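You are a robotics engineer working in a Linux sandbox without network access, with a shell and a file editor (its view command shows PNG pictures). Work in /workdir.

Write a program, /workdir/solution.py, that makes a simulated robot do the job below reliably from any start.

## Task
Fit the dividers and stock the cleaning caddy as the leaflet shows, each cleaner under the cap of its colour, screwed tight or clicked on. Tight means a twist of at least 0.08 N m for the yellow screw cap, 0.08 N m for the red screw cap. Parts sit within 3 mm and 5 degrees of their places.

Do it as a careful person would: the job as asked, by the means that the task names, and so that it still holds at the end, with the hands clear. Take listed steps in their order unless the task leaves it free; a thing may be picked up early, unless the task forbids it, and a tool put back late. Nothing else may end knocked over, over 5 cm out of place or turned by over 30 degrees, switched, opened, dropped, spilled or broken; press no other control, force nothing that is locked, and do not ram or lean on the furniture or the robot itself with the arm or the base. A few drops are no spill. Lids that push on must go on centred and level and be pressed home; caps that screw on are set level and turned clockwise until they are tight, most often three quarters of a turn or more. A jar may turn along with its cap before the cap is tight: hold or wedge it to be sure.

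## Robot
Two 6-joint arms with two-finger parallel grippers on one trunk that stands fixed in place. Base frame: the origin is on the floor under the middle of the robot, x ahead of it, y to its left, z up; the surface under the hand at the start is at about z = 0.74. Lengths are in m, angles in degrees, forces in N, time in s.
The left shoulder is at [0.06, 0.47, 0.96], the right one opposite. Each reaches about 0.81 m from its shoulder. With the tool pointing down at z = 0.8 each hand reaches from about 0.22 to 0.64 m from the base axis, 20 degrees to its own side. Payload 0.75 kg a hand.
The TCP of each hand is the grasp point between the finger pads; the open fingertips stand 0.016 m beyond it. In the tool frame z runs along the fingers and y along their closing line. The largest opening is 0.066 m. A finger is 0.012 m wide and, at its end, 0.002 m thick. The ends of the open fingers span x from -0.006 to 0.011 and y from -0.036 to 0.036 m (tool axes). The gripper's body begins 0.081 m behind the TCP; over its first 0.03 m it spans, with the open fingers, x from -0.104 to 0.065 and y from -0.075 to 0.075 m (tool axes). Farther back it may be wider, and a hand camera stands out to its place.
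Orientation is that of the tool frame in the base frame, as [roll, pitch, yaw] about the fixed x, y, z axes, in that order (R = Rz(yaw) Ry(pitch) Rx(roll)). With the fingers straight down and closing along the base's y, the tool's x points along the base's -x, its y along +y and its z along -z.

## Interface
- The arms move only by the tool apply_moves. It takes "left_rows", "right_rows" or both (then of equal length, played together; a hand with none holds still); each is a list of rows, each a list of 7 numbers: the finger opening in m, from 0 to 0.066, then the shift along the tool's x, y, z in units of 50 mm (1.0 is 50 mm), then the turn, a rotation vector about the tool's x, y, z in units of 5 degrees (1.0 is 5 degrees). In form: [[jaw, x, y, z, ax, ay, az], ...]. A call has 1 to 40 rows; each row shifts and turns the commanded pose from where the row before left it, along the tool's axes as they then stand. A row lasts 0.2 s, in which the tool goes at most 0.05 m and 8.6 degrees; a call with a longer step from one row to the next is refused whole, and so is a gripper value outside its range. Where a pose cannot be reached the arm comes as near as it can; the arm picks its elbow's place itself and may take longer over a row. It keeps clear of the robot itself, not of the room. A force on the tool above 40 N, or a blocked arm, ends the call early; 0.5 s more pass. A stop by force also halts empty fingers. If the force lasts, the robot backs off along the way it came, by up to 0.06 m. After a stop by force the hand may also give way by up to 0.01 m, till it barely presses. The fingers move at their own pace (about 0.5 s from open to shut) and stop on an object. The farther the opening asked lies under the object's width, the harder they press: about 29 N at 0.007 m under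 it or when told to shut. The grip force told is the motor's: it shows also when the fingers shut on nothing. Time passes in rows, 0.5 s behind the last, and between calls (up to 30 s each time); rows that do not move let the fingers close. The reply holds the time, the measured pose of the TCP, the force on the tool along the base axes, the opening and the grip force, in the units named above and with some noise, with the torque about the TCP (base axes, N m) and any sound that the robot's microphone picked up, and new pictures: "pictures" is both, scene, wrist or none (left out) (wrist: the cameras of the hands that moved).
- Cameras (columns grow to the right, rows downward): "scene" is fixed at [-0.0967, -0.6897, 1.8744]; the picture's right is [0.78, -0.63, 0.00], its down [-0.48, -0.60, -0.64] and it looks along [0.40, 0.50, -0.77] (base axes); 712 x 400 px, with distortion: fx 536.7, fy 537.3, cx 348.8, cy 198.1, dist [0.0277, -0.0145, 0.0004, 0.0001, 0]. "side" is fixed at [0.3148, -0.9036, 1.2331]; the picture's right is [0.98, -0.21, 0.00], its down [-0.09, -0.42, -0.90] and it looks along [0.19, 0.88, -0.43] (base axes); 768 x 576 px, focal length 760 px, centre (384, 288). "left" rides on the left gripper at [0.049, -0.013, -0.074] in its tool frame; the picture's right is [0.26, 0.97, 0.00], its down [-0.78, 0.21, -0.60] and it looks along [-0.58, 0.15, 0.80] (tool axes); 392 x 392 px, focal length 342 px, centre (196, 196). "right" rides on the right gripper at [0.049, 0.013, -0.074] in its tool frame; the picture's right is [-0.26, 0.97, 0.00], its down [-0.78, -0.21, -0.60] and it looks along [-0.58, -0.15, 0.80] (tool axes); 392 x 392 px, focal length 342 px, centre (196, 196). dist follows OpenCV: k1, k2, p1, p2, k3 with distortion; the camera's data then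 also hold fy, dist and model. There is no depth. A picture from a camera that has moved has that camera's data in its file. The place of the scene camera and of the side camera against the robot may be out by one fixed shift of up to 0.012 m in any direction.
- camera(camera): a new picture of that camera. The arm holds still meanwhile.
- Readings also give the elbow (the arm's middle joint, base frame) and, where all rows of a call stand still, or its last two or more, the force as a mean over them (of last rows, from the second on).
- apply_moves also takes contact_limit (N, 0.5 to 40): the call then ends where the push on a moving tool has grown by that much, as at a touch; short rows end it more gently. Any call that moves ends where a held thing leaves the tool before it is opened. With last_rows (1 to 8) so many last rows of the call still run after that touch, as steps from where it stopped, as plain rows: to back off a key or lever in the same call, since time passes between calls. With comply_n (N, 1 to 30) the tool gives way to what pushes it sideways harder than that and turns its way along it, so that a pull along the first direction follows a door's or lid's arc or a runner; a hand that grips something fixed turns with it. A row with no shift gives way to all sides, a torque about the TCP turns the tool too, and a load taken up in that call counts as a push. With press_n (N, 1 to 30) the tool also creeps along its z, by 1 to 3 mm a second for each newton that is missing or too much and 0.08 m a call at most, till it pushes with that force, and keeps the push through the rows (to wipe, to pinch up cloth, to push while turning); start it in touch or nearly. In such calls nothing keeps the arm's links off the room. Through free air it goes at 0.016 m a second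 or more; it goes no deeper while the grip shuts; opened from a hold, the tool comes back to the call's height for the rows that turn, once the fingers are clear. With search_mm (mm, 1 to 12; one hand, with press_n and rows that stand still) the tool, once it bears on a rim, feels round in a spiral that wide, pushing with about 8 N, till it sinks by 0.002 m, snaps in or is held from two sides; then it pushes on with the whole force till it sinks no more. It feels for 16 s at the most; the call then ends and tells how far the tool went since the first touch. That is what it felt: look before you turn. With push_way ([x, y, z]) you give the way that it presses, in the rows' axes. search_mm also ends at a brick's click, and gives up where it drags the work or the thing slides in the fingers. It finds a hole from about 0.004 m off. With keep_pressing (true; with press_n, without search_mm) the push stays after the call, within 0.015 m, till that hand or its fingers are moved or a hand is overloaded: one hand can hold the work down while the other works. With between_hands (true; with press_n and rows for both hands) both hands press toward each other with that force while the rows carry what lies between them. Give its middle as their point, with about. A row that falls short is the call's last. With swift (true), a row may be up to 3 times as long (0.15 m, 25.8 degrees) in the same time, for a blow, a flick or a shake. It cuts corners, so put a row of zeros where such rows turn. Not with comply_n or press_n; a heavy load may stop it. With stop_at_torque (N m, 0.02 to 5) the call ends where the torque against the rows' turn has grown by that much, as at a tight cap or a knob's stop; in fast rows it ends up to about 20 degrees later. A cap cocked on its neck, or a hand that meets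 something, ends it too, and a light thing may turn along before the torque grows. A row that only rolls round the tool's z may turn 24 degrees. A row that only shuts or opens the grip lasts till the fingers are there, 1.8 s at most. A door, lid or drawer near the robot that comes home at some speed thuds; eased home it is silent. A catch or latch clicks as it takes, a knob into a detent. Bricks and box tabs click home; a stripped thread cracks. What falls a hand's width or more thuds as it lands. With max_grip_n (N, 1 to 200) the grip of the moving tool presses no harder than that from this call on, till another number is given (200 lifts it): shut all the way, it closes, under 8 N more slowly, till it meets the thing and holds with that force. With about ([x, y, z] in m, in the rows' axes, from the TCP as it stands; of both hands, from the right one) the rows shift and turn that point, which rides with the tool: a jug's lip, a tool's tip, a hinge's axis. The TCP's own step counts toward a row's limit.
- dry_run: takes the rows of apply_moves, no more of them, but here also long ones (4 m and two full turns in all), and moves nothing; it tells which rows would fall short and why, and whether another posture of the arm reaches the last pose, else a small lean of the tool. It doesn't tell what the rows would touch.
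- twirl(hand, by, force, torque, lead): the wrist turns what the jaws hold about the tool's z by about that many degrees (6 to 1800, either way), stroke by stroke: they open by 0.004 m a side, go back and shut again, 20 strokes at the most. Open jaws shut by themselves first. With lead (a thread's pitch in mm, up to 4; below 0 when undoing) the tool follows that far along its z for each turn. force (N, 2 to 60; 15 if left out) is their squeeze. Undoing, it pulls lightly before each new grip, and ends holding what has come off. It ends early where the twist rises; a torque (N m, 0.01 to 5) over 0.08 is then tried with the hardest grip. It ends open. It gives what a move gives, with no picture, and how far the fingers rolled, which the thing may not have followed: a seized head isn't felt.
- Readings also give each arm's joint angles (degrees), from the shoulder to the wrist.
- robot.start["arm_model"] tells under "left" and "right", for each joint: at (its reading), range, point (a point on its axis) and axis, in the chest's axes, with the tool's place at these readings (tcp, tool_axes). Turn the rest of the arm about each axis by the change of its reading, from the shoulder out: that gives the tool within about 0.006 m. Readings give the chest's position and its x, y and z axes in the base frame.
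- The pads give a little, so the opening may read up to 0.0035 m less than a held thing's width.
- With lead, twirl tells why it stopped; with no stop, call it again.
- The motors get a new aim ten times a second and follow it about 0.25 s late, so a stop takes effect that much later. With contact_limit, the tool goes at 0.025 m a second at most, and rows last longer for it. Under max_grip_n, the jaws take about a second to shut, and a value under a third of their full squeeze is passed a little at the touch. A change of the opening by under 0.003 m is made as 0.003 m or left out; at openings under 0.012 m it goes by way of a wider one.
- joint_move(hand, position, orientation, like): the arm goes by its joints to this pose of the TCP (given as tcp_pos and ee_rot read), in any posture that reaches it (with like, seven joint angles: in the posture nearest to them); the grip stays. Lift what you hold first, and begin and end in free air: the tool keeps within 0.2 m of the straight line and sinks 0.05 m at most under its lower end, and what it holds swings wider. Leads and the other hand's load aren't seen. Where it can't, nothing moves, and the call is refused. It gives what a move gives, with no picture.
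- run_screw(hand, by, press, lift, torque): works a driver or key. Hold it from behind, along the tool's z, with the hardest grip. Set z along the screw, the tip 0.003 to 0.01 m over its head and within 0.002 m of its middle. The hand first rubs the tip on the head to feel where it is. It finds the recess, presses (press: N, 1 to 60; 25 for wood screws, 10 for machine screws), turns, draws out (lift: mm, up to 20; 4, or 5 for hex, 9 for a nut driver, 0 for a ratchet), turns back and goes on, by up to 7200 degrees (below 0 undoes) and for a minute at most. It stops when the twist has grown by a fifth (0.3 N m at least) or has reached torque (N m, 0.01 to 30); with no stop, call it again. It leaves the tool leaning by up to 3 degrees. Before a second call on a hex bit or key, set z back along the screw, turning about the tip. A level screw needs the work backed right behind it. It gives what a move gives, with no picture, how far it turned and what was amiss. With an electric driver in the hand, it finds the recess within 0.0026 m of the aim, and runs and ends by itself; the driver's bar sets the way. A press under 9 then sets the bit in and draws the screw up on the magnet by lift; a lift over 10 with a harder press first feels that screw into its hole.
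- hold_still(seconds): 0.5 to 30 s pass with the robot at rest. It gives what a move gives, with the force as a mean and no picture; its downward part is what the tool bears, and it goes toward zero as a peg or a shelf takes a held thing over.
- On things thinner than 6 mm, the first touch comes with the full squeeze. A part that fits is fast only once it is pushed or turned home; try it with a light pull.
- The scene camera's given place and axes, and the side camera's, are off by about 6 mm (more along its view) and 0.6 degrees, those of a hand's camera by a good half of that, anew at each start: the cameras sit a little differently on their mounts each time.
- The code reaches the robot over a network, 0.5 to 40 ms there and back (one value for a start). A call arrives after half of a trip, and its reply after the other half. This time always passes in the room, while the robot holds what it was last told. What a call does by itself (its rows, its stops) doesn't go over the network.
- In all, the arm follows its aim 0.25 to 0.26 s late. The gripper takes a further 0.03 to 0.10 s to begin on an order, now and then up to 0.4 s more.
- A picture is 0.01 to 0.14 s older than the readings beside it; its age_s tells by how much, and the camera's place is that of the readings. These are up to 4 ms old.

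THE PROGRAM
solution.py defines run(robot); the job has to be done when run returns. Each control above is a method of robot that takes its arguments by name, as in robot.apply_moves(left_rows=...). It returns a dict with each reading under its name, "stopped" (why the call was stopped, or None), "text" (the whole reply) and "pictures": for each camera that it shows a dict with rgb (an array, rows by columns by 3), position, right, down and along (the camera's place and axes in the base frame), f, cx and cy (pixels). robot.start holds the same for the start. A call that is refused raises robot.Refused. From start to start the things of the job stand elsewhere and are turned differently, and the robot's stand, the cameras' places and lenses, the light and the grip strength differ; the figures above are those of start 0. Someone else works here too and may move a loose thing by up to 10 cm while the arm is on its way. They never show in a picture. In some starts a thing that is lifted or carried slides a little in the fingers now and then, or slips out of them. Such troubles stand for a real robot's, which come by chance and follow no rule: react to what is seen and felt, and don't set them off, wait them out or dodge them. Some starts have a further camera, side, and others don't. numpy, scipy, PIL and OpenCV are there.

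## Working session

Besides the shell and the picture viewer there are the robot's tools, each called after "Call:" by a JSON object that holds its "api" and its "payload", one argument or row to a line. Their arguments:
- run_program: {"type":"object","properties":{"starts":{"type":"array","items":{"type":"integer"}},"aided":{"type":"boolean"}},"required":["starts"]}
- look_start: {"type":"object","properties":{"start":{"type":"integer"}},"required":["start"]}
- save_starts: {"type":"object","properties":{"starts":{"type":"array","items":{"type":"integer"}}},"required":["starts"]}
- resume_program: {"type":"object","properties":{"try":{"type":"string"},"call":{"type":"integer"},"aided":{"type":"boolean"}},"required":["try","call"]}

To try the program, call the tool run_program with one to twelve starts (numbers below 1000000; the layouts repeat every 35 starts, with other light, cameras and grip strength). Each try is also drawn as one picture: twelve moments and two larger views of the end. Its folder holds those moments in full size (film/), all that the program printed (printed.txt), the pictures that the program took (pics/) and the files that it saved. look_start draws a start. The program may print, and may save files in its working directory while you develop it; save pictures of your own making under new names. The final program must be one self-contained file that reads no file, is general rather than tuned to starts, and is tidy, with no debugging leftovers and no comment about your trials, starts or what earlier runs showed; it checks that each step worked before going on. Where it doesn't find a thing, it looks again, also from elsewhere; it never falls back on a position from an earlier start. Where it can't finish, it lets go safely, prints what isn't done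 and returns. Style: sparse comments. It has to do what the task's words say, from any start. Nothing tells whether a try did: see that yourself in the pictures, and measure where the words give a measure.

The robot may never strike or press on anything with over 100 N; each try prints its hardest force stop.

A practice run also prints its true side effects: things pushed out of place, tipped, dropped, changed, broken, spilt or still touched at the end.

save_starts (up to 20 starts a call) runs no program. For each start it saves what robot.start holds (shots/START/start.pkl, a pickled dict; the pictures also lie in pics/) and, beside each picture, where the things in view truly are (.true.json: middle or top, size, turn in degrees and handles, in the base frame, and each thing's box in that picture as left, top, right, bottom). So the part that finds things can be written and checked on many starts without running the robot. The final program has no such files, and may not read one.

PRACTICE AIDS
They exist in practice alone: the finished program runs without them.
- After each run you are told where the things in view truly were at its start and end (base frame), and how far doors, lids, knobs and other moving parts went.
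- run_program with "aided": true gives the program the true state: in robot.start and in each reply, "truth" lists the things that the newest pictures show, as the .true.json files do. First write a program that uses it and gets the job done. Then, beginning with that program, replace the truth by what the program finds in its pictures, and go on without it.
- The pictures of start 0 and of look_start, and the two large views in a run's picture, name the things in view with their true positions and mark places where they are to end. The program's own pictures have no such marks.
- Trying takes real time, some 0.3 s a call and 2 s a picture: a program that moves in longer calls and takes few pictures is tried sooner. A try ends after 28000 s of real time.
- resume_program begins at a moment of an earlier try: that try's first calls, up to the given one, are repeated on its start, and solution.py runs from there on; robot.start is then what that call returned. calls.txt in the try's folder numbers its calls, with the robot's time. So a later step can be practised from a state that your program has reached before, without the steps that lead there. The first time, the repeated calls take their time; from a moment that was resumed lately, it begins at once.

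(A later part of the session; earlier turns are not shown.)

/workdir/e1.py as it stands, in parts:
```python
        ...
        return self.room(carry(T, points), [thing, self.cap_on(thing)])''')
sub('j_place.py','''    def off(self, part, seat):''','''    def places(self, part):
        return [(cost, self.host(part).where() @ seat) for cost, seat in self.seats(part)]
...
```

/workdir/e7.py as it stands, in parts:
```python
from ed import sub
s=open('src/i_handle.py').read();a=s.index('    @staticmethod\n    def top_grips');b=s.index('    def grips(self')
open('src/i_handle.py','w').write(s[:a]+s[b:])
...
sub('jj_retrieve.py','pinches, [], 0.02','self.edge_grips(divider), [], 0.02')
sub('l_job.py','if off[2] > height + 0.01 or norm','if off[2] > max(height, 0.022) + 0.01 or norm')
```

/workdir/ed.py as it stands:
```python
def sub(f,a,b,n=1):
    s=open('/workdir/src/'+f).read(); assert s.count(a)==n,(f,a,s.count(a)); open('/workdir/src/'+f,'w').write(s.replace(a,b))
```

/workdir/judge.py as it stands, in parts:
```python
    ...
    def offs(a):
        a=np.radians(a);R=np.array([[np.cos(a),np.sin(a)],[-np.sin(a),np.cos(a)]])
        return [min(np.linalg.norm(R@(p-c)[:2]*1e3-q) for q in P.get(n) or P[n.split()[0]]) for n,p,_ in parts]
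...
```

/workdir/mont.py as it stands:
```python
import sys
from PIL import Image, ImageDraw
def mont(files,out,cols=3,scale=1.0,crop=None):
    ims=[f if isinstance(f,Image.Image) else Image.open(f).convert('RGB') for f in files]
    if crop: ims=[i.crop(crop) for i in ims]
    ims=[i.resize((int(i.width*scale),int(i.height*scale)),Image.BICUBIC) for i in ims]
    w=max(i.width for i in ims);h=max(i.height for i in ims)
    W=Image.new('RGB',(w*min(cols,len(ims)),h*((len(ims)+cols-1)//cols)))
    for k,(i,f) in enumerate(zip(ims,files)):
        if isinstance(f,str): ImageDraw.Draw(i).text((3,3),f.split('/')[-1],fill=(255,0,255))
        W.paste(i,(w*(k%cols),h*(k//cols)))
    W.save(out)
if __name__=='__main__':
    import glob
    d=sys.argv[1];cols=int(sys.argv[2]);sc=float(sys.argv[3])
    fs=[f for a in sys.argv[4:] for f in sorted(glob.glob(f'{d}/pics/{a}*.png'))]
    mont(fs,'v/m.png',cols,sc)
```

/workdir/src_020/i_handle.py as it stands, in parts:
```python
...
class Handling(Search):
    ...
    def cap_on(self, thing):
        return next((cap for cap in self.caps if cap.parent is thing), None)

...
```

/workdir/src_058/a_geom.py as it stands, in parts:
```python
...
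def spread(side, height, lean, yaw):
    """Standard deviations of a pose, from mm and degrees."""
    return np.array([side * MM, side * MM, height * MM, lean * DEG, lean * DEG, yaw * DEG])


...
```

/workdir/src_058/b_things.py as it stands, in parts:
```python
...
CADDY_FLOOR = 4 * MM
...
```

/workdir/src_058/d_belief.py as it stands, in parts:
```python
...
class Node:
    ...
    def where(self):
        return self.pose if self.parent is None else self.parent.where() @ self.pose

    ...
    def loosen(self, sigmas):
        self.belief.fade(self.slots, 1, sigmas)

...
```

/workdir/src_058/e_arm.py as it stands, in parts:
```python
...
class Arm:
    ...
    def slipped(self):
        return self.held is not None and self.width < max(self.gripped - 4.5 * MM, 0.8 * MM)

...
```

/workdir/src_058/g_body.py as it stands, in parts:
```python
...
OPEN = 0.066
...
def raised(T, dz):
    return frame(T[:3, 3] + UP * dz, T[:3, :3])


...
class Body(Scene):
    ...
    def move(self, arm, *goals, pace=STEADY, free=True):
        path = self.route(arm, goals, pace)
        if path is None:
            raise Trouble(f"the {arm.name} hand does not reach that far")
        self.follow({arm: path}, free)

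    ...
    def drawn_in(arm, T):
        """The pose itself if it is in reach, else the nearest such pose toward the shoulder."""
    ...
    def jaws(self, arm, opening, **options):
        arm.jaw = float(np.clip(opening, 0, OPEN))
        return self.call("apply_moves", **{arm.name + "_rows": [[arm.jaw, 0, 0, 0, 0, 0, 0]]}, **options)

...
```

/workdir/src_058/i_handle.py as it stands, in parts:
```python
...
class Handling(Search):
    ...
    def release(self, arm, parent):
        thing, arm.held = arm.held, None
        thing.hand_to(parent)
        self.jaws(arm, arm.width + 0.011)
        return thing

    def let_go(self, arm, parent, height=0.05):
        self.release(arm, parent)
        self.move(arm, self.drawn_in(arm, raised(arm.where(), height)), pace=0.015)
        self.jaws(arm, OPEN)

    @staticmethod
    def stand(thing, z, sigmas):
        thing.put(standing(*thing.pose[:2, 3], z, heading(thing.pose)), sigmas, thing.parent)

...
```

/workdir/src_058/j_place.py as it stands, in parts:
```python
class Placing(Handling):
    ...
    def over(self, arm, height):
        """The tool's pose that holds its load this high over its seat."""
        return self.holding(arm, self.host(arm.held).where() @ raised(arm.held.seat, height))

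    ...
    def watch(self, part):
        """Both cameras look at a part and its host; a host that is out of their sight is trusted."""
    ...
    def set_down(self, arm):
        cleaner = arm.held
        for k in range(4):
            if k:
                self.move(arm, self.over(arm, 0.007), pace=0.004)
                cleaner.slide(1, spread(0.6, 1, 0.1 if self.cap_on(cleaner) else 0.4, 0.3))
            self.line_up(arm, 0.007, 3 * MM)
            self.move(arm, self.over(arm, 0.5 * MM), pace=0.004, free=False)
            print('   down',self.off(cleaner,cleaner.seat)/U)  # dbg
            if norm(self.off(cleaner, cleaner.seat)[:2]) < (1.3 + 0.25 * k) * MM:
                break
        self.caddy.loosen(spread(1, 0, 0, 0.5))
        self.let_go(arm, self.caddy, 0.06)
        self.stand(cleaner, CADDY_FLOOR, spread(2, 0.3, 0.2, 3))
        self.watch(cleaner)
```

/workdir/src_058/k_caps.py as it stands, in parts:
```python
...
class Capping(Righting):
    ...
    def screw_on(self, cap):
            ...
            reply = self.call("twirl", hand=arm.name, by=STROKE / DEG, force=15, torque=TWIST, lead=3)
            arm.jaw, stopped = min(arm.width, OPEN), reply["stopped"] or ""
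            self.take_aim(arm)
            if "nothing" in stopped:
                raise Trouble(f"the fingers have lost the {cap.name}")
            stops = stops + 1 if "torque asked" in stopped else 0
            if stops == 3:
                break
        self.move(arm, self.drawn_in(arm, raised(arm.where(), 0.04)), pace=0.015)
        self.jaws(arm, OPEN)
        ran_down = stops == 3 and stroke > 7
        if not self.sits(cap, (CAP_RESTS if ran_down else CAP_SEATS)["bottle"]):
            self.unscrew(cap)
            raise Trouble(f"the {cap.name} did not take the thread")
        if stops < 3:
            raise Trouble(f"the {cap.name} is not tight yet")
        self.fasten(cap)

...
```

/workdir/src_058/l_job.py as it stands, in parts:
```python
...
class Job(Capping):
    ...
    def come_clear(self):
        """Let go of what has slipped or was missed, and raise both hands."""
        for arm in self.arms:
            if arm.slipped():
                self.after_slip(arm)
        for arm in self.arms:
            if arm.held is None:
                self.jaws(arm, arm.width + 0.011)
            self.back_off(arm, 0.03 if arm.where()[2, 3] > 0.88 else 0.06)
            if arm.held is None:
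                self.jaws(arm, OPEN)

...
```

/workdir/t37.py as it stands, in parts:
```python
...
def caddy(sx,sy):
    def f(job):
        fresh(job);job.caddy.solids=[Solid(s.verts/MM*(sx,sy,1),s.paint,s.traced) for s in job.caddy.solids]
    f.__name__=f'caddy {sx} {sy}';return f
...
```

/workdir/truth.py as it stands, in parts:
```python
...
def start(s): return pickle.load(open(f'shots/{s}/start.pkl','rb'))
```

View /workdir/v/m.png

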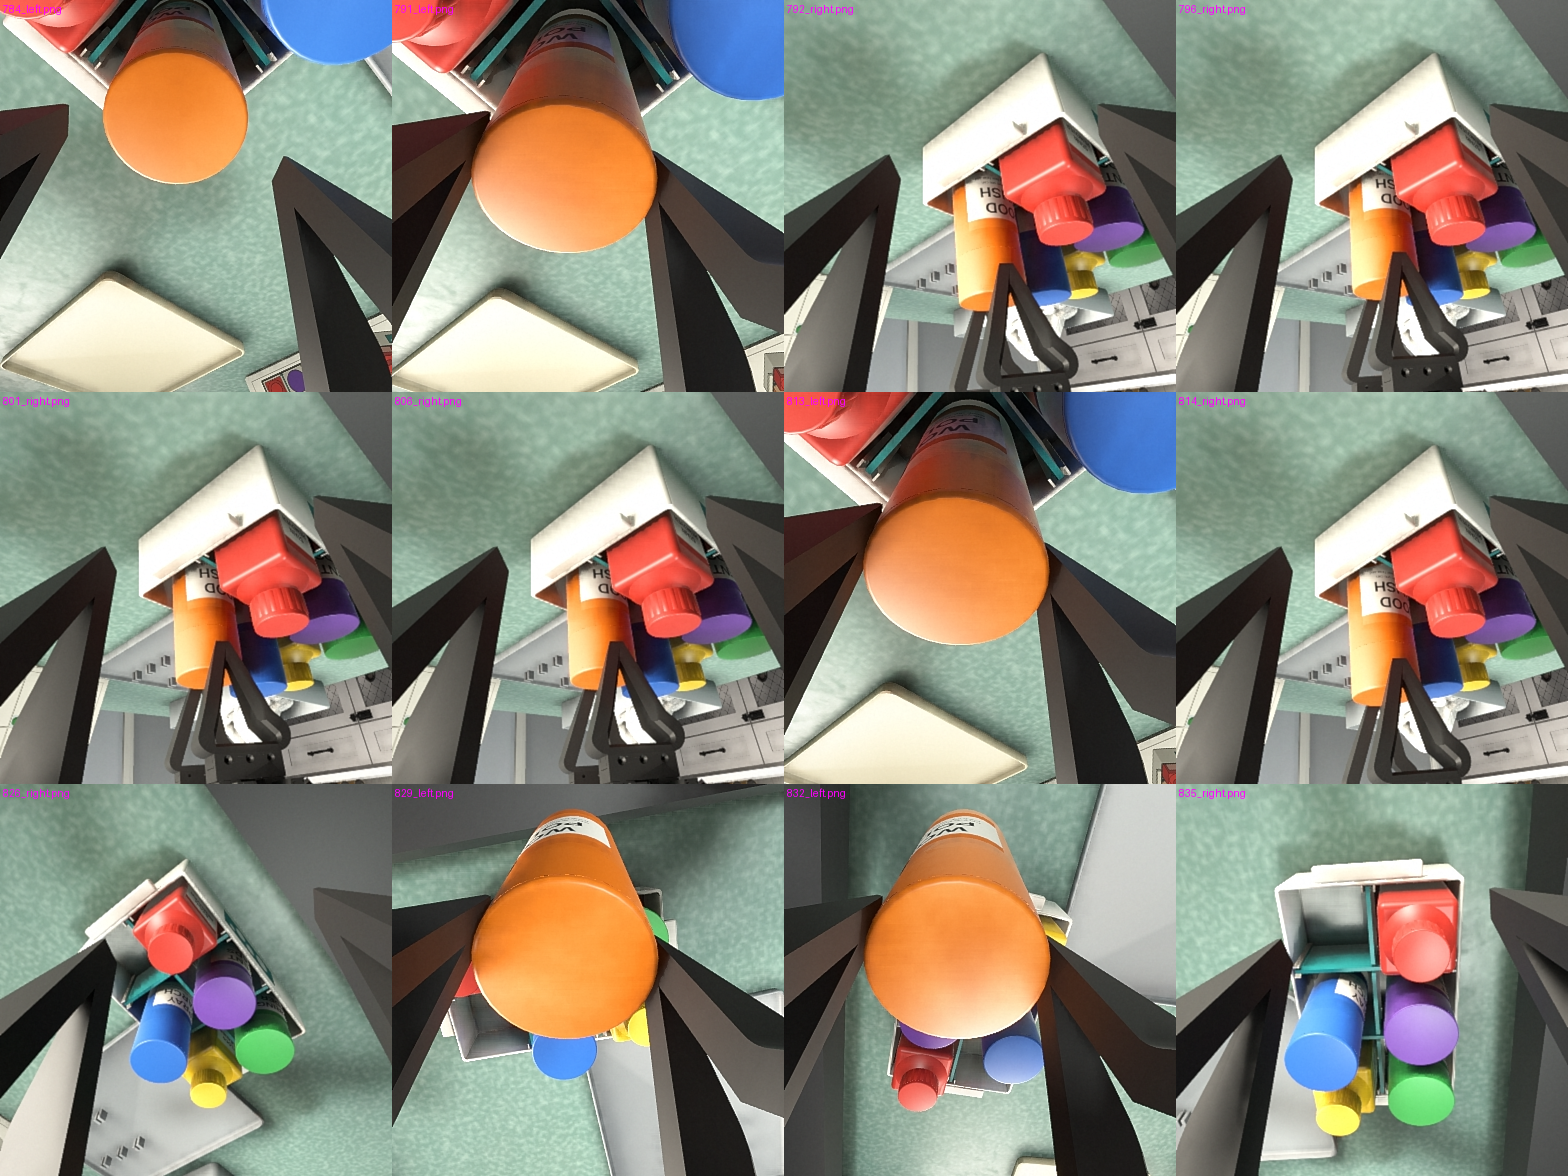

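```bash
cd /workdir && grep -n "does not come over" runs/0[45]*/full.txt | cut -c1-140; cat runs/05[258]_*/printed.txt runs/045*/printed.txt | grep "does not come over" | sort | uniq -c; cat src/e_arm.py
```

```text
runs/042_start2001/full.txt:499:trouble: the short divider 1 does not come over its place
runs/046_start4015/full.txt:1819:trouble: the yellow cap does not come over its place
runs/046_start4016/full.txt:225:trouble: the short divider 1 does not come over its place
runs/046_start4016/full.txt:268:trouble: the short divider 1 does not come over its place
runs/046_start4016/full.txt:319:trouble: the short divider 1 does not come over its place
runs/047_start4019/full.txt:801:trouble: the orange cap does not come over its place
runs/056_start6018/full.txt:179:trouble: the short divider 1 does not come over its place
      2 trouble: the long divider does not come over its place
      3 trouble: the orange can does not come over its place
      1 trouble: the orange cap does not come over its place
      1 trouble: the purple cap does not come over its place
      1 trouble: the short divider 1 does not come over its place
      1 trouble: the yellow cap does not come over its place
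UPPER, FORE, HAND, CROOK = 0.3, 0.3, 0.1997, 0.06
LOWEST = np.array([-170, -60, 27, -150, 14, -168]) * DEG
HIGHEST = np.array([170, 66, 150, 150, 120, 168]) * DEG
FRICTION = np.array([0.15, 0.9, 0.6, 0.2, 0.3, 0.15]) * DEG
LEVERS = np.array([0.55, 0.55, 0.4, 0.25, 0.25, 0.25])
STIFFNESS = np.array([43, 265, 227, 10.4, 37, 10.4])
ARM_ERRORS = np.r_[np.array([1.5, 1.5, 1.5, 3, 3, 3]) * DEG, spread(4, 4, 0.5, 0.5)]
WOBBLE = spread(1.35, 1.35, 0.27, 0.27)
MOUNT_ERRORS = spread(3, 3, 0.4, 0.4)


def about(axis, angle):
    return rot(np.eye(3)[axis] * angle)


def pointing(yaw, lean=0.0, roll=0.0):
    """Tool axes, fingers down: lean swings them toward yaw, about their closing line; roll swings them leftward."""
    return about(2, yaw) @ about(0, roll) @ about(1, -lean) @ np.diag([-1.0, 1, -1])


class Arm:
    """One arm: its kinematics, the errors of its readings, and the aim that its motors hold."""

    def __init__(self, belief, name, start):
        self.belief, self.name, self.side = belief, name, 1 if name == "right" else -1
        self.shoulder = np.round(np.add(start["chest position"], start["arm_model"][name]["point"][1]), 3)
        self.errors, self.sag = np.zeros(18), np.zeros(6)
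        self.slots = belief.enrol(self, np.r_[ARM_ERRORS, WOBBLE])
        self.read, self.held, self.gripped = self.reading(start), None, 0.0
        self.sense(start)
        self.aim, self.jaw = self.read, self.width
        self.mount = inv(self.read) @ camera_pose(start["pictures"][name])
        self.gains = np.ones(3, np.float32)
        self.camera = Node(belief, name + " camera", pose=self.mount, parent=self, sigmas=MOUNT_ERRORS)
        self.fingers = Node(belief, name + " fingers", pose=np.eye(4), parent=self)

    def reading(self, reply):
        turn = Rotation.from_euler("xyz", reply[self.name + "_ee_rot"], degrees=True)
        return frame(reply[self.name + "_tcp_pos"], turn.as_matrix())

    def sense(self, reply):
        self.q = np.radians(reply[self.name + "_joint angles"])[[0, 1, 3, 4, 5, 6]]
        self.width, self.force = reply[self.name + "_grip_width"], np.array(reply[self.name + "_contact_force"])
        self.stands_at(self.reading(reply))

    def stands_at(self, read):
        keep = self.likeness(read)
        self.errors[12:] *= keep
        self.belief.fade(self.slots[12:], keep, WOBBLE * np.sqrt(1 - keep ** 2) * (1.4 if self.held else 1))
        self.belief.fade(self.slots[:6], 1, np.full(6, 0.03 * DEG) * np.sqrt(1 - keep ** 2))
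        q = self.solve(read)
        self.read, self.q = read, self.q if q is None else q

    def slipped(self):
        return self.held is not None and self.width < max(self.gripped - 4.5 * MM, 0.8 * MM)

    def took(self, pic):
        self.stands_at(pic.given @ inv(self.mount))

    def likeness(self, T):
        d = gap(self.read, T)
        return np.exp(-(norm(d[:3]) + 0.2 * norm(d[3:])) / 0.25)

    def chain(self, q):
        """The tool's pose, and a point and the axis of each joint."""
        s = self.side
        waist = about(2, s * q[0])
        upper = waist @ about(1, q[1])
        fore = upper @ about(1, q[2] - np.pi / 2)
        rolled = fore @ about(0, s * q[3])
        hand = rolled @ about(1, q[4]) @ about(0, s * q[5])
        elbow = self.shoulder + upper @ (CROOK, 0, UPPER)
        wrist = elbow + FORE * fore[:, 0]
        points = np.array([self.shoulder, self.shoulder, elbow, wrist, wrist, wrist])
        axes = np.array([s * UP, waist[:, 1], waist[:, 1], s * fore[:, 0], rolled[:, 1], s * hand[:, 0]])
        return frame(wrist + HAND * hand[:, 0], hand @ about(1, np.pi / 2)), points, axes

    def solve(self, T):
        w = T[:3, 3] - HAND * T[:3, 2] - self.shoulder
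        d, upper, crook = norm(w), np.hypot(CROOK, UPPER), np.arctan2(CROOK, UPPER)
        if not 0.1 < d < upper + FORE:
            return None
        waist = np.arctan2(w[1], w[0])
        shoulder = np.arccos(w[2] / d) - np.arccos((upper ** 2 + d * d - FORE ** 2) / (2 * upper * d)) - crook
        elbow = np.pi - np.arccos((upper ** 2 + FORE ** 2 - d * d) / (2 * upper * FORE)) + crook
        M = (about(2, waist) @ about(1, shoulder + elbow - np.pi / 2)).T @ T[:3, :3] @ about(1, -np.pi / 2)
        return np.array([self.side * waist, shoulder, elbow, self.side * np.arctan2(M[1, 0], -M[2, 0]),
                         np.arccos(np.clip(M[0, 0], -1, 1)), self.side * np.arctan2(M[0, 1], M[0, 2])])

    def stand(self):
        return nudge(frame(self.shoulder), self.errors[6:12]) @ frame(-self.shoulder)

    def reached(self, q):
        return nudge(self.stand() @ self.chain(q + self.errors[:6])[0], self.errors[12:])

    def where(self):
        return self.reached(self.q)

    def joints(self, T, margin=0.0):
        """The joint readings at which the tool truly is at T, or None if that is out of range."""
        q = self.solve(inv(self.stand()) @ nudge(T, -self.errors[12:] * self.likeness(T)))
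        if q is None:
            return None
        q = q - self.errors[:6]
        return q if (q > LOWEST + margin).all() and (q < HIGHEST - margin / 2).all() else None

    def jacobian(self):
        T, points, axes = self.chain(self.q + self.errors[:6])
        J = np.zeros((6, len(self.belief.P)))
        J[:, self.slots] = np.hstack([np.vstack([np.cross(points, axes).T, axes.T]),
                                      lever(np.eye(3), self.shoulder), lever(np.eye(3), T[:3, 3])])
        return J

    def correct(self, change):
        self.errors += change

    def rest(self, q):
        """The middle of the band, about their aim, in which friction lets the joints come to rest."""
        out = np.hypot(*(self.chain(q)[1][3] - self.shoulder)[:2])
        return np.array([0, 1.15 * out, -0.27, 0, 0.17, 0]) * DEG + self.sag

    def rows(self, path):
        """Rows that lead the joints along a path; the aim runs ahead of them by their friction."""
        rows, last, self.way = [], self.q, np.zeros(6)
        for q in path:
            self.way = np.clip(self.way + (q - last) / (0.1 * DEG), -1, 1)
            aim = self.chain(np.maximum(q - self.rest(q) + self.way * FRICTION, LOWEST - 3 * DEG))[0]
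            step = inv(self.aim) @ aim
            shift, turn = step[:3, 3], rotvec(step[:3, :3])
            # the shoulder lags if it has to lift a stretched arm fast
            lifting = (last[1] - q[1]) / np.interp(last[1], (0, 45 * DEG), (4.5 * DEG, 2.3 * DEG))
            parts = int(max(norm(shift) / 0.048, norm(turn) / (8.3 * DEG), lifting)) + 1
            for k in range(parts):
                rows.append([self.jaw, *(rot(-turn * k / parts) @ shift / parts / 0.05), *(turn / parts / (5 * DEG))])
            self.aim, last = aim, q
        return rows

    def give(self, q, point, force):
        """How far each joint's aim has to lead for a point of the tool to push with this force."""
        T, points, axes = self.chain(q)
        return np.cross(axes, carry(T, point) - points) @ force / STIFFNESS

    def learn(self, before):
        """Follow the band's middle from where the joints came to rest after a free move."""
        aimed = self.solve(self.aim)
        if aimed is not None:
            off = wrap(self.q - aimed) - self.rest(self.q)
            moved = (self.q - before) * np.sign(self.way) > 0.15 * DEG
            beyond = off - np.clip(off, -FRICTION - 0.1 * DEG, FRICTION + 0.1 * DEG)
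            change = np.where(moved, 0.3 * (off + np.sign(self.way) * FRICTION - beyond), 0) + beyond
            self.sag = np.clip(self.sag + change, -FRICTION - 0.4 * DEG, FRICTION + 0.4 * DEG)
```

```bash
cd /workdir && python3 - <<'E'
import glob,re
s=6033;d=f'runs/058_start{s}'
calls=[l.split() for l in open(d+'/calls.txt')]
cams=[c for c in calls if c[3]=='camera']
pics=sorted(glob.glob(d+'/pics/*.png'),key=lambda f:int(f.split('/')[-1].split('_')[0]))
pics=[p for p in pics if not p.split('/')[-1].startswith('000')]
m={c[0]:p.split('/')[-1][:-4] for c,p in zip(cams,pics)}
print(' '.join(f"{float(c[1]):.0f}:{m.get(c[0],c[3][0])[:5]}" for c in calls[600:690]))
E
```

```text
806:651_l 806:652_r 807:a 807:654_l 807:655_r 808:a 809:a 809:658_l 809:659_r 810:a 811:a 813:a 813:663_l 813:664_r 814:a 816:a 817:a 817:668_l 818:669_r 818:a 820:a 822:a 822:674_l 822:675_r 823:a 824:a 826:a 826:679_l 826:680_r 827:a 829:a 830:a 831:j 832:a 833:a 834:j 834:a 842:a 843:a 843:691_r 847:a 852:a 852:694_l 852:695_r 854:a 855:a 856:a 857:699_l 857:700_r 859:a 859:j 860:a 861:a 862:j 863:a 870:a 875:a 875:710_r 878:a 884:a 885:713_l 885:714_r 886:a 887:j 888:a 889:a 890:j 891:a 892:a 892:722_l 893:a 894:a 896:a 896:a 903:a 904:a 904:729_r 907:a 907:731_r 909:a 909:733_r 912:a 912:735_r 916:a 916:738_r 918:a 918:740_r 920:a 920:742_r 922:a
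```

```bash
cd /workdir && python3 mont.py runs/058_start6033 4 1 640_ 641_ 652_ 659_ 664_ 669_ 679_ 680_ 694_ 695_ 699_ 700_; grep -l "orange can does not come" runs/0[45]*/printed.txt
```

```text
runs/045_start5003/printed.txt
runs/058_start6030/printed.txt
runs/058_start6033/printed.txt
```

View /workdir/v/m.png

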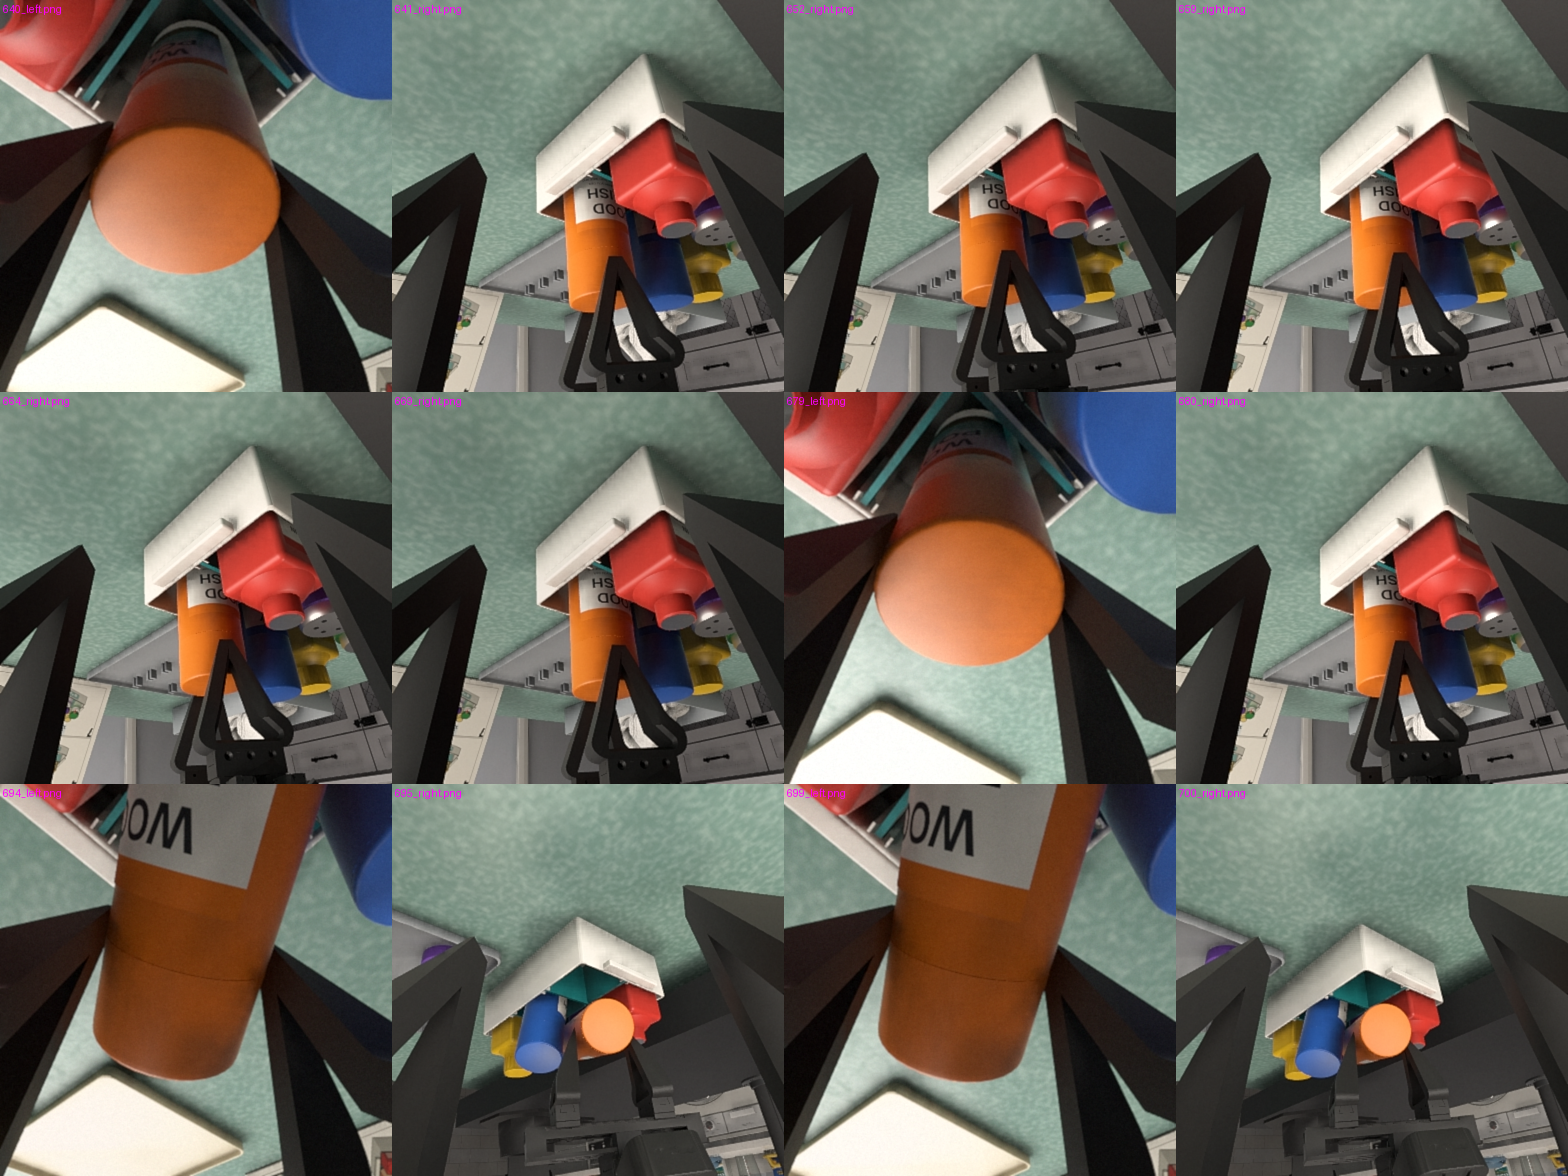

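```bash
cd /workdir && cat > t68.py <<'E'
import glob,re,collections,numpy as np
np.set_printoptions(suppress=True,precision=1,linewidth=200)
st=collections.defaultdict(list);offs=collections.defaultdict(list);miss=collections.defaultdict(list)
for f in sorted(glob.glob('runs/0[45]*/full.txt')):
    seg=[]
    for n,l in enumerate(open(f)):
        if l.startswith('=== checkpoint'): seg=[];n0=n
        elif l.startswith('=== centre'):
            name=' '.join(l.split()[2:4]);run=0
            for x in seg:
                if x.startswith('   off'): run+=1;offs[name].append([float(v) for v in re.findall(r'-?\d+\.\d+',x)])
                if x.startswith('        miss'): miss[name].append([float(v) for v in re.findall(r'-?\d+\.\d+',x)][:6])
                if x.startswith('   down'):
                    st[name].append(run)
                    if run>3: print(f,n0,name,run)
                    run=0
        else: seg.append(l)
for k,v in st.items(): print(k,sorted(collections.Counter(v).items()),np.mean(offs[k],0),np.std(offs[k],0),'miss',np.mean(miss[k],0),np.std(miss[k],0))
E
python3 t68.py
```

```text
runs/046_start4013/full.txt 455 blue can 4
runs/046_start4013/full.txt 455 orange can 4
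runs/046_start4013/full.txt 455 green shaker 4
runs/046_start4013/full.txt 455 green shaker 4
runs/046_start4013/full.txt 455 purple shaker 4
runs/046_start4013/full.txt 455 purple shaker 4
runs/046_start4013/full.txt 455 purple shaker 4
runs/046_start4013/full.txt 455 red bottle 4
runs/046_start4013/full.txt 455 red bottle 4
runs/046_start4013/full.txt 455 red bottle 4
runs/046_start4013/full.txt 455 red bottle 4
runs/046_start4014/full.txt 1961 orange can 4
runs/046_start4014/full.txt 1961 green shaker 4
runs/046_start4015/full.txt 1933 red bottle 6
runs/046_start4016/full.txt 1577 green shaker 4
blue can [(1, 27), (2, 5), (3, 5), (4, 1)] [-0.2 -0.2 -0.2 -0.1  0.2  0.1] [1.5 1.5 3.1 0.5 0.6 0.5] miss [-0.   0.1  0.8  0.  -0.1  0. ] [1.1 1.  5.1 0.4 0.6 0.2]
orange can [(1, 32), (2, 7), (3, 7), (4, 2)] [-0.2  0.1  0.2 -0.1  0.2  0.1] [1.5 1.5 4.8 0.6 0.6 0.4] miss [ 0.1  0.2  0.4  0.  -0.1  0. ] [1.2 1.1 5.  0.4 0.5 0.2]
green shaker [(1, 46), (2, 4), (3, 9), (4, 4)] [-0.1 -0.1  0.8 -0.   0.1  0. ] [1.3 1.2 4.5 0.6 0.5 0.4] miss [ 0.1  0.1  0.8 -0.  -0.1  0. ] [1.2 1.2 5.2 0.4 0.6 0.2]
purple shaker [(1, 15), (2, 5), (3, 4), (4, 3)] [-0.3 -0.3  0.5 -0.2  0.1  0. ] [1.5 1.5 5.  0.6 0.7 0.4] miss [ 0.   0.1  1.1 -0.  -0.1  0.1] [1.1 1.1 5.5 0.4 0.6 0.2]
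red bottle [(1, 34), (2, 5), (3, 5), (4, 4), (6, 1)] [-0.4 -0.1  0.6 -0.1  0.1  0. ] [1.3 1.6 4.7 0.5 0.6 0.8] miss [-0.1  0.   1.  -0.  -0.1  0. ] [1.1 1.1 5.3 0.4 0.6 0.2]
yellow bottle [(1, 28), (2, 3), (3, 2)] [-0.2  0.5  0.  -0.   0.   0. ] [1.  1.2 2.1 0.3 0.5 0.4] miss [ 0.2  0.1  0.4 -0.  -0.  -0. ] [1.1 1.1 3.  0.3 0.3 0.2]
```

```bash
cd /workdir && sed -n 600,630p runs/058_start6033/calls.txt | tr '\n' ';'; cat > solution.py <<'E'
def run(robot):
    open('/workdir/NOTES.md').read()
    print(robot.start['text'])
E
```

```text
600 805.5 s apply_moves;601 805.6 s camera;602 805.7 s camera;603 806.7 s apply_moves;604 806.8 s camera;605 806.9 s camera;606 807.8 s apply_moves;607 808.7 s apply_moves;608 808.8 s camera;609 809.0 s camera;610 809.8 s apply_moves;611 811.4 s apply_moves;612 812.9 s apply_moves;613 812.9 s camera;614 813.1 s camera;615 814.3 s apply_moves;616 815.8 s apply_moves;617 817.4 s apply_moves;618 817.4 s camera;619 817.6 s camera;620 818.4 s apply_moves;621 820.0 s apply_moves;622 821.5 s apply_moves;623 821.5 s camera;624 821.7 s camera;625 822.6 s apply_moves;626 824.1 s apply_moves;627 825.9 s apply_moves;628 825.9 s camera;629 826.1 s camera;630 827.2 s apply_moves;
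```

Call:
{"api": "resume_program", "payload": {
  "try": "058_start6033",
  "call": 622,
  "aided": true
}}

```text
start 6033: the program ran to its end; ended at 822 s after 0 calls; force stops 0; side effects: cleaner orange cap is still touched; picture: runs/059_start6033/film.png
truly, at the start (base frame, m): cleaning caddy middle [0.543, -0.077, 0.771], turned -177.0 degrees; long divider middle [0.668, 0.17, 0.772], turned -90.0 degrees; short divider middle [0.628, 0.17, 0.772], turned -90.0 degrees; short divider middle [0.588, 0.17, 0.772], turned -90.0 degrees; yellow bottle middle [0.485, -0.454, 0.8], turned -91.0 degrees; blue can middle [0.488, -0.294, 0.807], turned -91.0 degrees; orange can middle [0.582, -0.376, 0.807], turned -91.0 degrees; green shaker middle [0.581, -0.456, 0.792], turned -91.0 degrees; purple shaker middle [0.584, -0.296, 0.792], turned -91.0 degrees; red bottle middle [0.486, -0.374, 0.8], turned -91.0 degrees; yellow screw cap middle [0.448, 0.17, 0.753], turned -90.0 degrees; blue spray cap middle [0.526, 0.092, 0.76], turned -90.0 degrees; orange spray cap middle [0.463, 0.34, 0.756], turned 36.0 degrees; green shaker lid middle [0.526, 0.17, 0.751], turned -90.0 degrees; purple shaker lid middle [0.448, 0.092, 0.751], turned -90.0 degrees; red screw cap middle [0.526, 0.248, 0.753], turned -90.0 degrees
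truly, at the end (base frame, m): cleaning caddy middle [0.298, 0.031, 0.771], turned -87.0 degrees; long divider middle [0.297, 0.031, 0.772], turned -87.0 degrees; short divider middle [0.299, -0.003, 0.772], turned -177.0 degrees; short divider middle [0.296, 0.065, 0.772], turned -177.0 degrees; yellow bottle middle [0.329, 0.103, 0.8], turned -87.0 degrees; blue can middle [0.332, 0.033, 0.807], turned -88.0 degrees; orange can middle [0.335, -0.032, 0.814], turned -87.0 degrees; green shaker middle [0.26, 0.095, 0.792], turned -91.0 degrees; purple shaker middle [0.263, 0.028, 0.792], turned -90.0 degrees; red bottle middle [0.265, -0.038, 0.8], turned -85.0 degrees; yellow screw cap middle [0.329, 0.103, 0.852], turned -18.0 degrees; blue spray cap middle [0.332, 0.033, 0.86], turned -90.0 degrees; orange spray cap middle [0.335, -0.034, 0.867], turned 21.0 degrees; green shaker lid middle [0.516, 0.168, 0.751], turned -90.0 degrees; purple shaker lid middle [0.442, 0.09, 0.751], turned -90.0 degrees; red screw cap middle [0.516, 0.246, 0.753], turned -90.0 degrees
t: 821.5
left_tcp_pos: [0.3365, -0.0307, 0.877]
left_ee_rot: [179.1, -2.4, 116.5]
left_contact_force: [4.1, -5.4, -2.5]
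left_wrist_torque: [0.08, 0.03, 0.02]
left_grip_width: 0.0485
left_grasp_force: 12.8
left_joint angles: [61.4, 55.3, 0.0, 35.7, -1.0, 91.4, -2.2]
left_elbow: [0.194, 0.224, 1.0819]
right_tcp_pos: [0.2211, -0.1561, 0.8956]
right_ee_rot: [-177.2, 22.2, -118.3]
right_contact_force: [-0.6, -0.1, 1.5]
right_wrist_torque: [-0.1, 0.03, -0.06]
right_grip_width: 0.0656
right_grasp_force: 0.0
right_joint angles: [65.2, -3.7, 0.0, 131.3, -8.0, 30.7, 10.1]
right_elbow: [0.0772, -0.434, 1.2632]
left joints allow a turn about the tool's z of: [170.0, -170.0]
chest position: [0.0, 0.0001, 0.9601]
chest axes: [[1.0, 0.0, 0.0], [0.0, 1.0, 0.0], [0.0, 0.0, 1.0]]
```

```bash
cd /workdir && python3 - <<'E'
from ed import sub
sub('j_place.py','''                break
        self.caddy.loosen(spread(1, 0, 0, 0.5))
        self.let_go(arm, self.caddy, 0.06)
        self.stand(cleaner, CADDY_FLOOR, spread(2, 0.3, 0.2, 3))
        self.watch(cleaner)
''','''                break
        self.leave_in_cell(arm)
        self.watch(cleaner)

    def leave_in_cell(self, arm):
        self.caddy.loosen(spread(1, 0, 0, 0.5))
        self.stand(self.release(arm, self.caddy), CADDY_FLOOR, spread(2, 0.3, 0.2, 3))
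        self.withdraw(arm, 0.06)
''')
sub('i_handle.py','''    def let_go(self, arm, parent, height=0.05):
        self.release(arm, parent)
        self.move(arm, self.drawn_in(arm, raised(arm.where(), height)), pace=0.015)
        self.jaws(arm, OPEN)
''','''    def withdraw(self, arm, height):
        self.move(arm, self.drawn_in(arm, raised(arm.where(), height)), pace=0.015)
        self.jaws(arm, OPEN)

    def let_go(self, arm, parent, height=0.05):
        self.release(arm, parent)
        self.withdraw(arm, height)
''')
sub('k_caps.py','''        self.move(arm, self.drawn_in(arm, raised(arm.where(), 0.04)), pace=0.015)
        self.jaws(arm, OPEN)
''','''        self.withdraw(arm, 0.04)
''')
sub('l_job.py','''        """Let go of what has slipped or was missed, and raise both hands."""
        for arm in self.arms:
            if arm.slipped():
''','''        """Let go of what has slipped or was missed, and raise both hands; a closed cleaner stays in its cell."""
        for arm in self.arms:
            if arm.held and self.cap_on(arm.held):
                with suppress(Trouble):
                    if not arm.slipped():
                        self.move(arm, self.over(arm, 0), pace=0.004, free=False)
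                self.leave_in_cell(arm)
            elif arm.slipped():
''')
E
cat > cm.py <<'E'
# python3 cm.py RUN t0 t1 : calls with picture names of an unaided run
import glob,sys
d='runs/'+sys.argv[1]
calls=[l.split() for l in open(d+'/calls.txt')]
cams=[c for c in calls if c[3]=='camera']
pics=sorted(glob.glob(d+'/pics/*.png'),key=lambda f:int(f.split('/')[-1].split('_')[0]))
pics=[p for p in pics if not p.split('/')[-1].startswith('000')]
m={c[0]:p.split('/')[-1][:-4].replace('left','l').replace('right','r') for c,p in zip(cams,pics)}
print(' '.join(f"{float(c[1]):.0f}:{m.get(c[0],c[3][0])}" for c in calls if float(sys.argv[2])<float(c[1])<float(sys.argv[3])))
E
python3 cm.py 058_start6029 880 1150
```

```text
885:t 886:j 890:a 898:t 899:j 903:a 932:t 932:j 934:a 974:t 975:j 978:a 1001:t 1002:j 1003:a 1004:a 1005:j 1006:a 1007:a 1008:a 1008:j 1009:a 1014:a 1016:a 1016:680_r 1018:a 1018:682_r 1021:a 1023:a 1023:685_l 1026:a 1026:687_l 1028:a 1028:689_l 1033:a 1038:a 1040:a 1041:a 1054:t 1055:j 1057:a 1070:t 1070:j 1072:a 1100:t 1100:j 1102:a 1102:a 1102:705_r 1102:706_l 1105:a 1105:708_l 1106:a 1107:a 1108:a 1109:a 1112:a 1113:a 1113:716_l 1113:717_r 1114:a 1115:a 1115:720_l 1115:721_r 1116:a 1117:a 1119:a 1120:a 1120:726_l 1120:727_r 1125:a 1126:a 1127:730_l 1128:a 1129:a 1131:a 1131:a 1135:a 1136:a 1136:737_l 1136:738_r 1137:a 1137:740_l 1137:741_r 1139:a 1140:a 1141:a 1142:a 1142:746_l 1142:747_r 1145:a 1145:749_l 1148:a 1148:751_l
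```

```bash
cd /workdir && python3 cm.py 058_start6029 800 890; python3 mont.py runs/058_start6029 4 1 63[0-9]_ 680_ 682_ 705_ 706_; grep -h twirl runs/047_start4017/full.txt | cut -c1-330 | head -14
```

```text
800:619_r 801:a 803:a 804:a 804:623_l 805:624_r 806:a 806:626_l 806:627_r 808:a 808:629_l 808:630_r 809:a 809:632_l 809:633_r 811:a 811:635_l 812:636_r 818:t 819:j 824:a 832:t 833:j 838:a 845:t 846:j 850:a 858:t 859:j 863:a 872:t 872:j 877:a 885:t 886:j
[371] 518s twirl {'hand': 'left', 'by': 100.0, 'force': 15, 'torque': 0.15, 'lead': 3} l [0.3414, 0.1002, 0.8645] w0.0536 g0.1 F[1.1, -0.2, 2.0]  ['fingers rolled: 100.0', 'strokes: 2']
[374] 532s twirl {'hand': 'left', 'by': 100.0, 'force': 15, 'torque': 0.15, 'lead': 3} l [0.3424, 0.0993, 0.8656] w0.0544 g0.1 F[1.6, -2.5, 0.8]  ['fingers rolled: 100.0', 'strokes: 2']
[377] 545s twirl {'hand': 'left', 'by': 100.0, 'force': 15, 'torque': 0.15, 'lead': 3} l [0.3425, 0.1002, 0.8659] w0.0536 g0.1 F[-1.5, 1.2, -1.5]  ['fingers rolled: 100.0', 'strokes: 2']
[380] 558s twirl {'hand': 'left', 'by': 100.0, 'force': 15, 'torque': 0.15, 'lead': 3} l [0.3433, 0.0998, 0.8659] w0.0536 g0.0 F[1.6, -2.8, 0.8]  ['fingers rolled: 100.0', 'strokes: 2']
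[383] 571s twirl {'hand': 'left', 'by': 100.0, 'force': 15, 'torque': 0.15, 'lead': 3} l [0.3436, 0.1005, 0.8661] w0.0544 g0.0 F[0.9, -0.8, 0.8]  ['fingers rolled: 100.0', 'strokes: 2']
[386] 584s twirl {'hand': 'left', 'by': 100.0, 'force': 15, 'torque': 0.15, 'lead': 3} l [0.3433, 0.1006, 0.8662] w0.0536 g0.0 F[-0.6, 1.0, 0.1]  ['fingers rolled: 100.0', 'strokes: 2']
[389] 597s twirl {'hand': 'left', 'by': 100.0, 'force': 15, 'torque': 0.15, 'lead': 3} l [0.3435, 0.1003, 0.866] w0.0536 g0.1 F[1.1, -0.7, 0.6]  ['fingers rolled: 100.0', 'strokes: 2']
[392] 643s twirl {'hand': 'left', 'by': 100.0, 'force': 15, 'torque': 0.15, 'lead': 3} l [0.3414, 0.0994, 0.8567] w0.066 g0.1 F[2.3, -2.2, -0.5] the twist at the wrist rose to the torque asked for ['fingers rolled: 62.0', 'strokes: 2']
[395] 659s twirl {'hand': 'left', 'by': 100.0, 'force': 15, 'torque': 0.15, 'lead': 3} l [0.3432, 0.0986, 0.8693] w0.0544 g0.0 F[0.3, -1.6, 0.6] the twist at the wrist rose to the torque asked for ['fingers rolled: 13.0', 'strokes: 2']
[398] 676s twirl {'hand': 'left', 'by': 100.0, 'force': 15, 'torque': 0.15, 'lead': 3} l [0.3395, 0.1012, 0.8665] w0.0544 g0.0 F[1.3, -0.4, 0.9] the twist at the wrist rose to the torque asked for ['fingers rolled: 21.0', 'strokes: 2']
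[666] 988s twirl {'hand': 'left', 'by': 100.0, 'force': 15, 'torque': 0.15, 'lead': 3} l [0.264, -0.036, 0.8628] w0.0524 g0.1 F[0.2, 1.3, 0.7]  ['fingers rolled: 100.0', 'strokes: 2']
[669] 1001s twirl {'hand': 'left', 'by': 100.0, 'force': 15, 'torque': 0.15, 'lead': 3} l [0.2673, -0.0352, 0.8669] w0.0536 g0.0 F[-0.2, 1.1, -1.1]  ['fingers rolled: 100.0', 'strokes: 2']
[672] 1014s twirl {'hand': 'left', 'by': 100.0, 'force': 15, 'torque': 0.15, 'lead': 3} l [0.2643, -0.0343, 0.8629] w0.054 g0.1 F[0.6, -1.9, 0.1]  ['fingers rolled: 100.0', 'strokes: 2']
[675] 1027s twirl {'hand': 'left', 'by': 100.0, 'force': 15, 'torque': 0.15, 'lead': 3} l [0.2664, -0.0342, 0.8637] w0.0532 g0.0 F[1.1, -0.9, -1.0]  ['fingers rolled: 100.0', 'strokes: 2']
```

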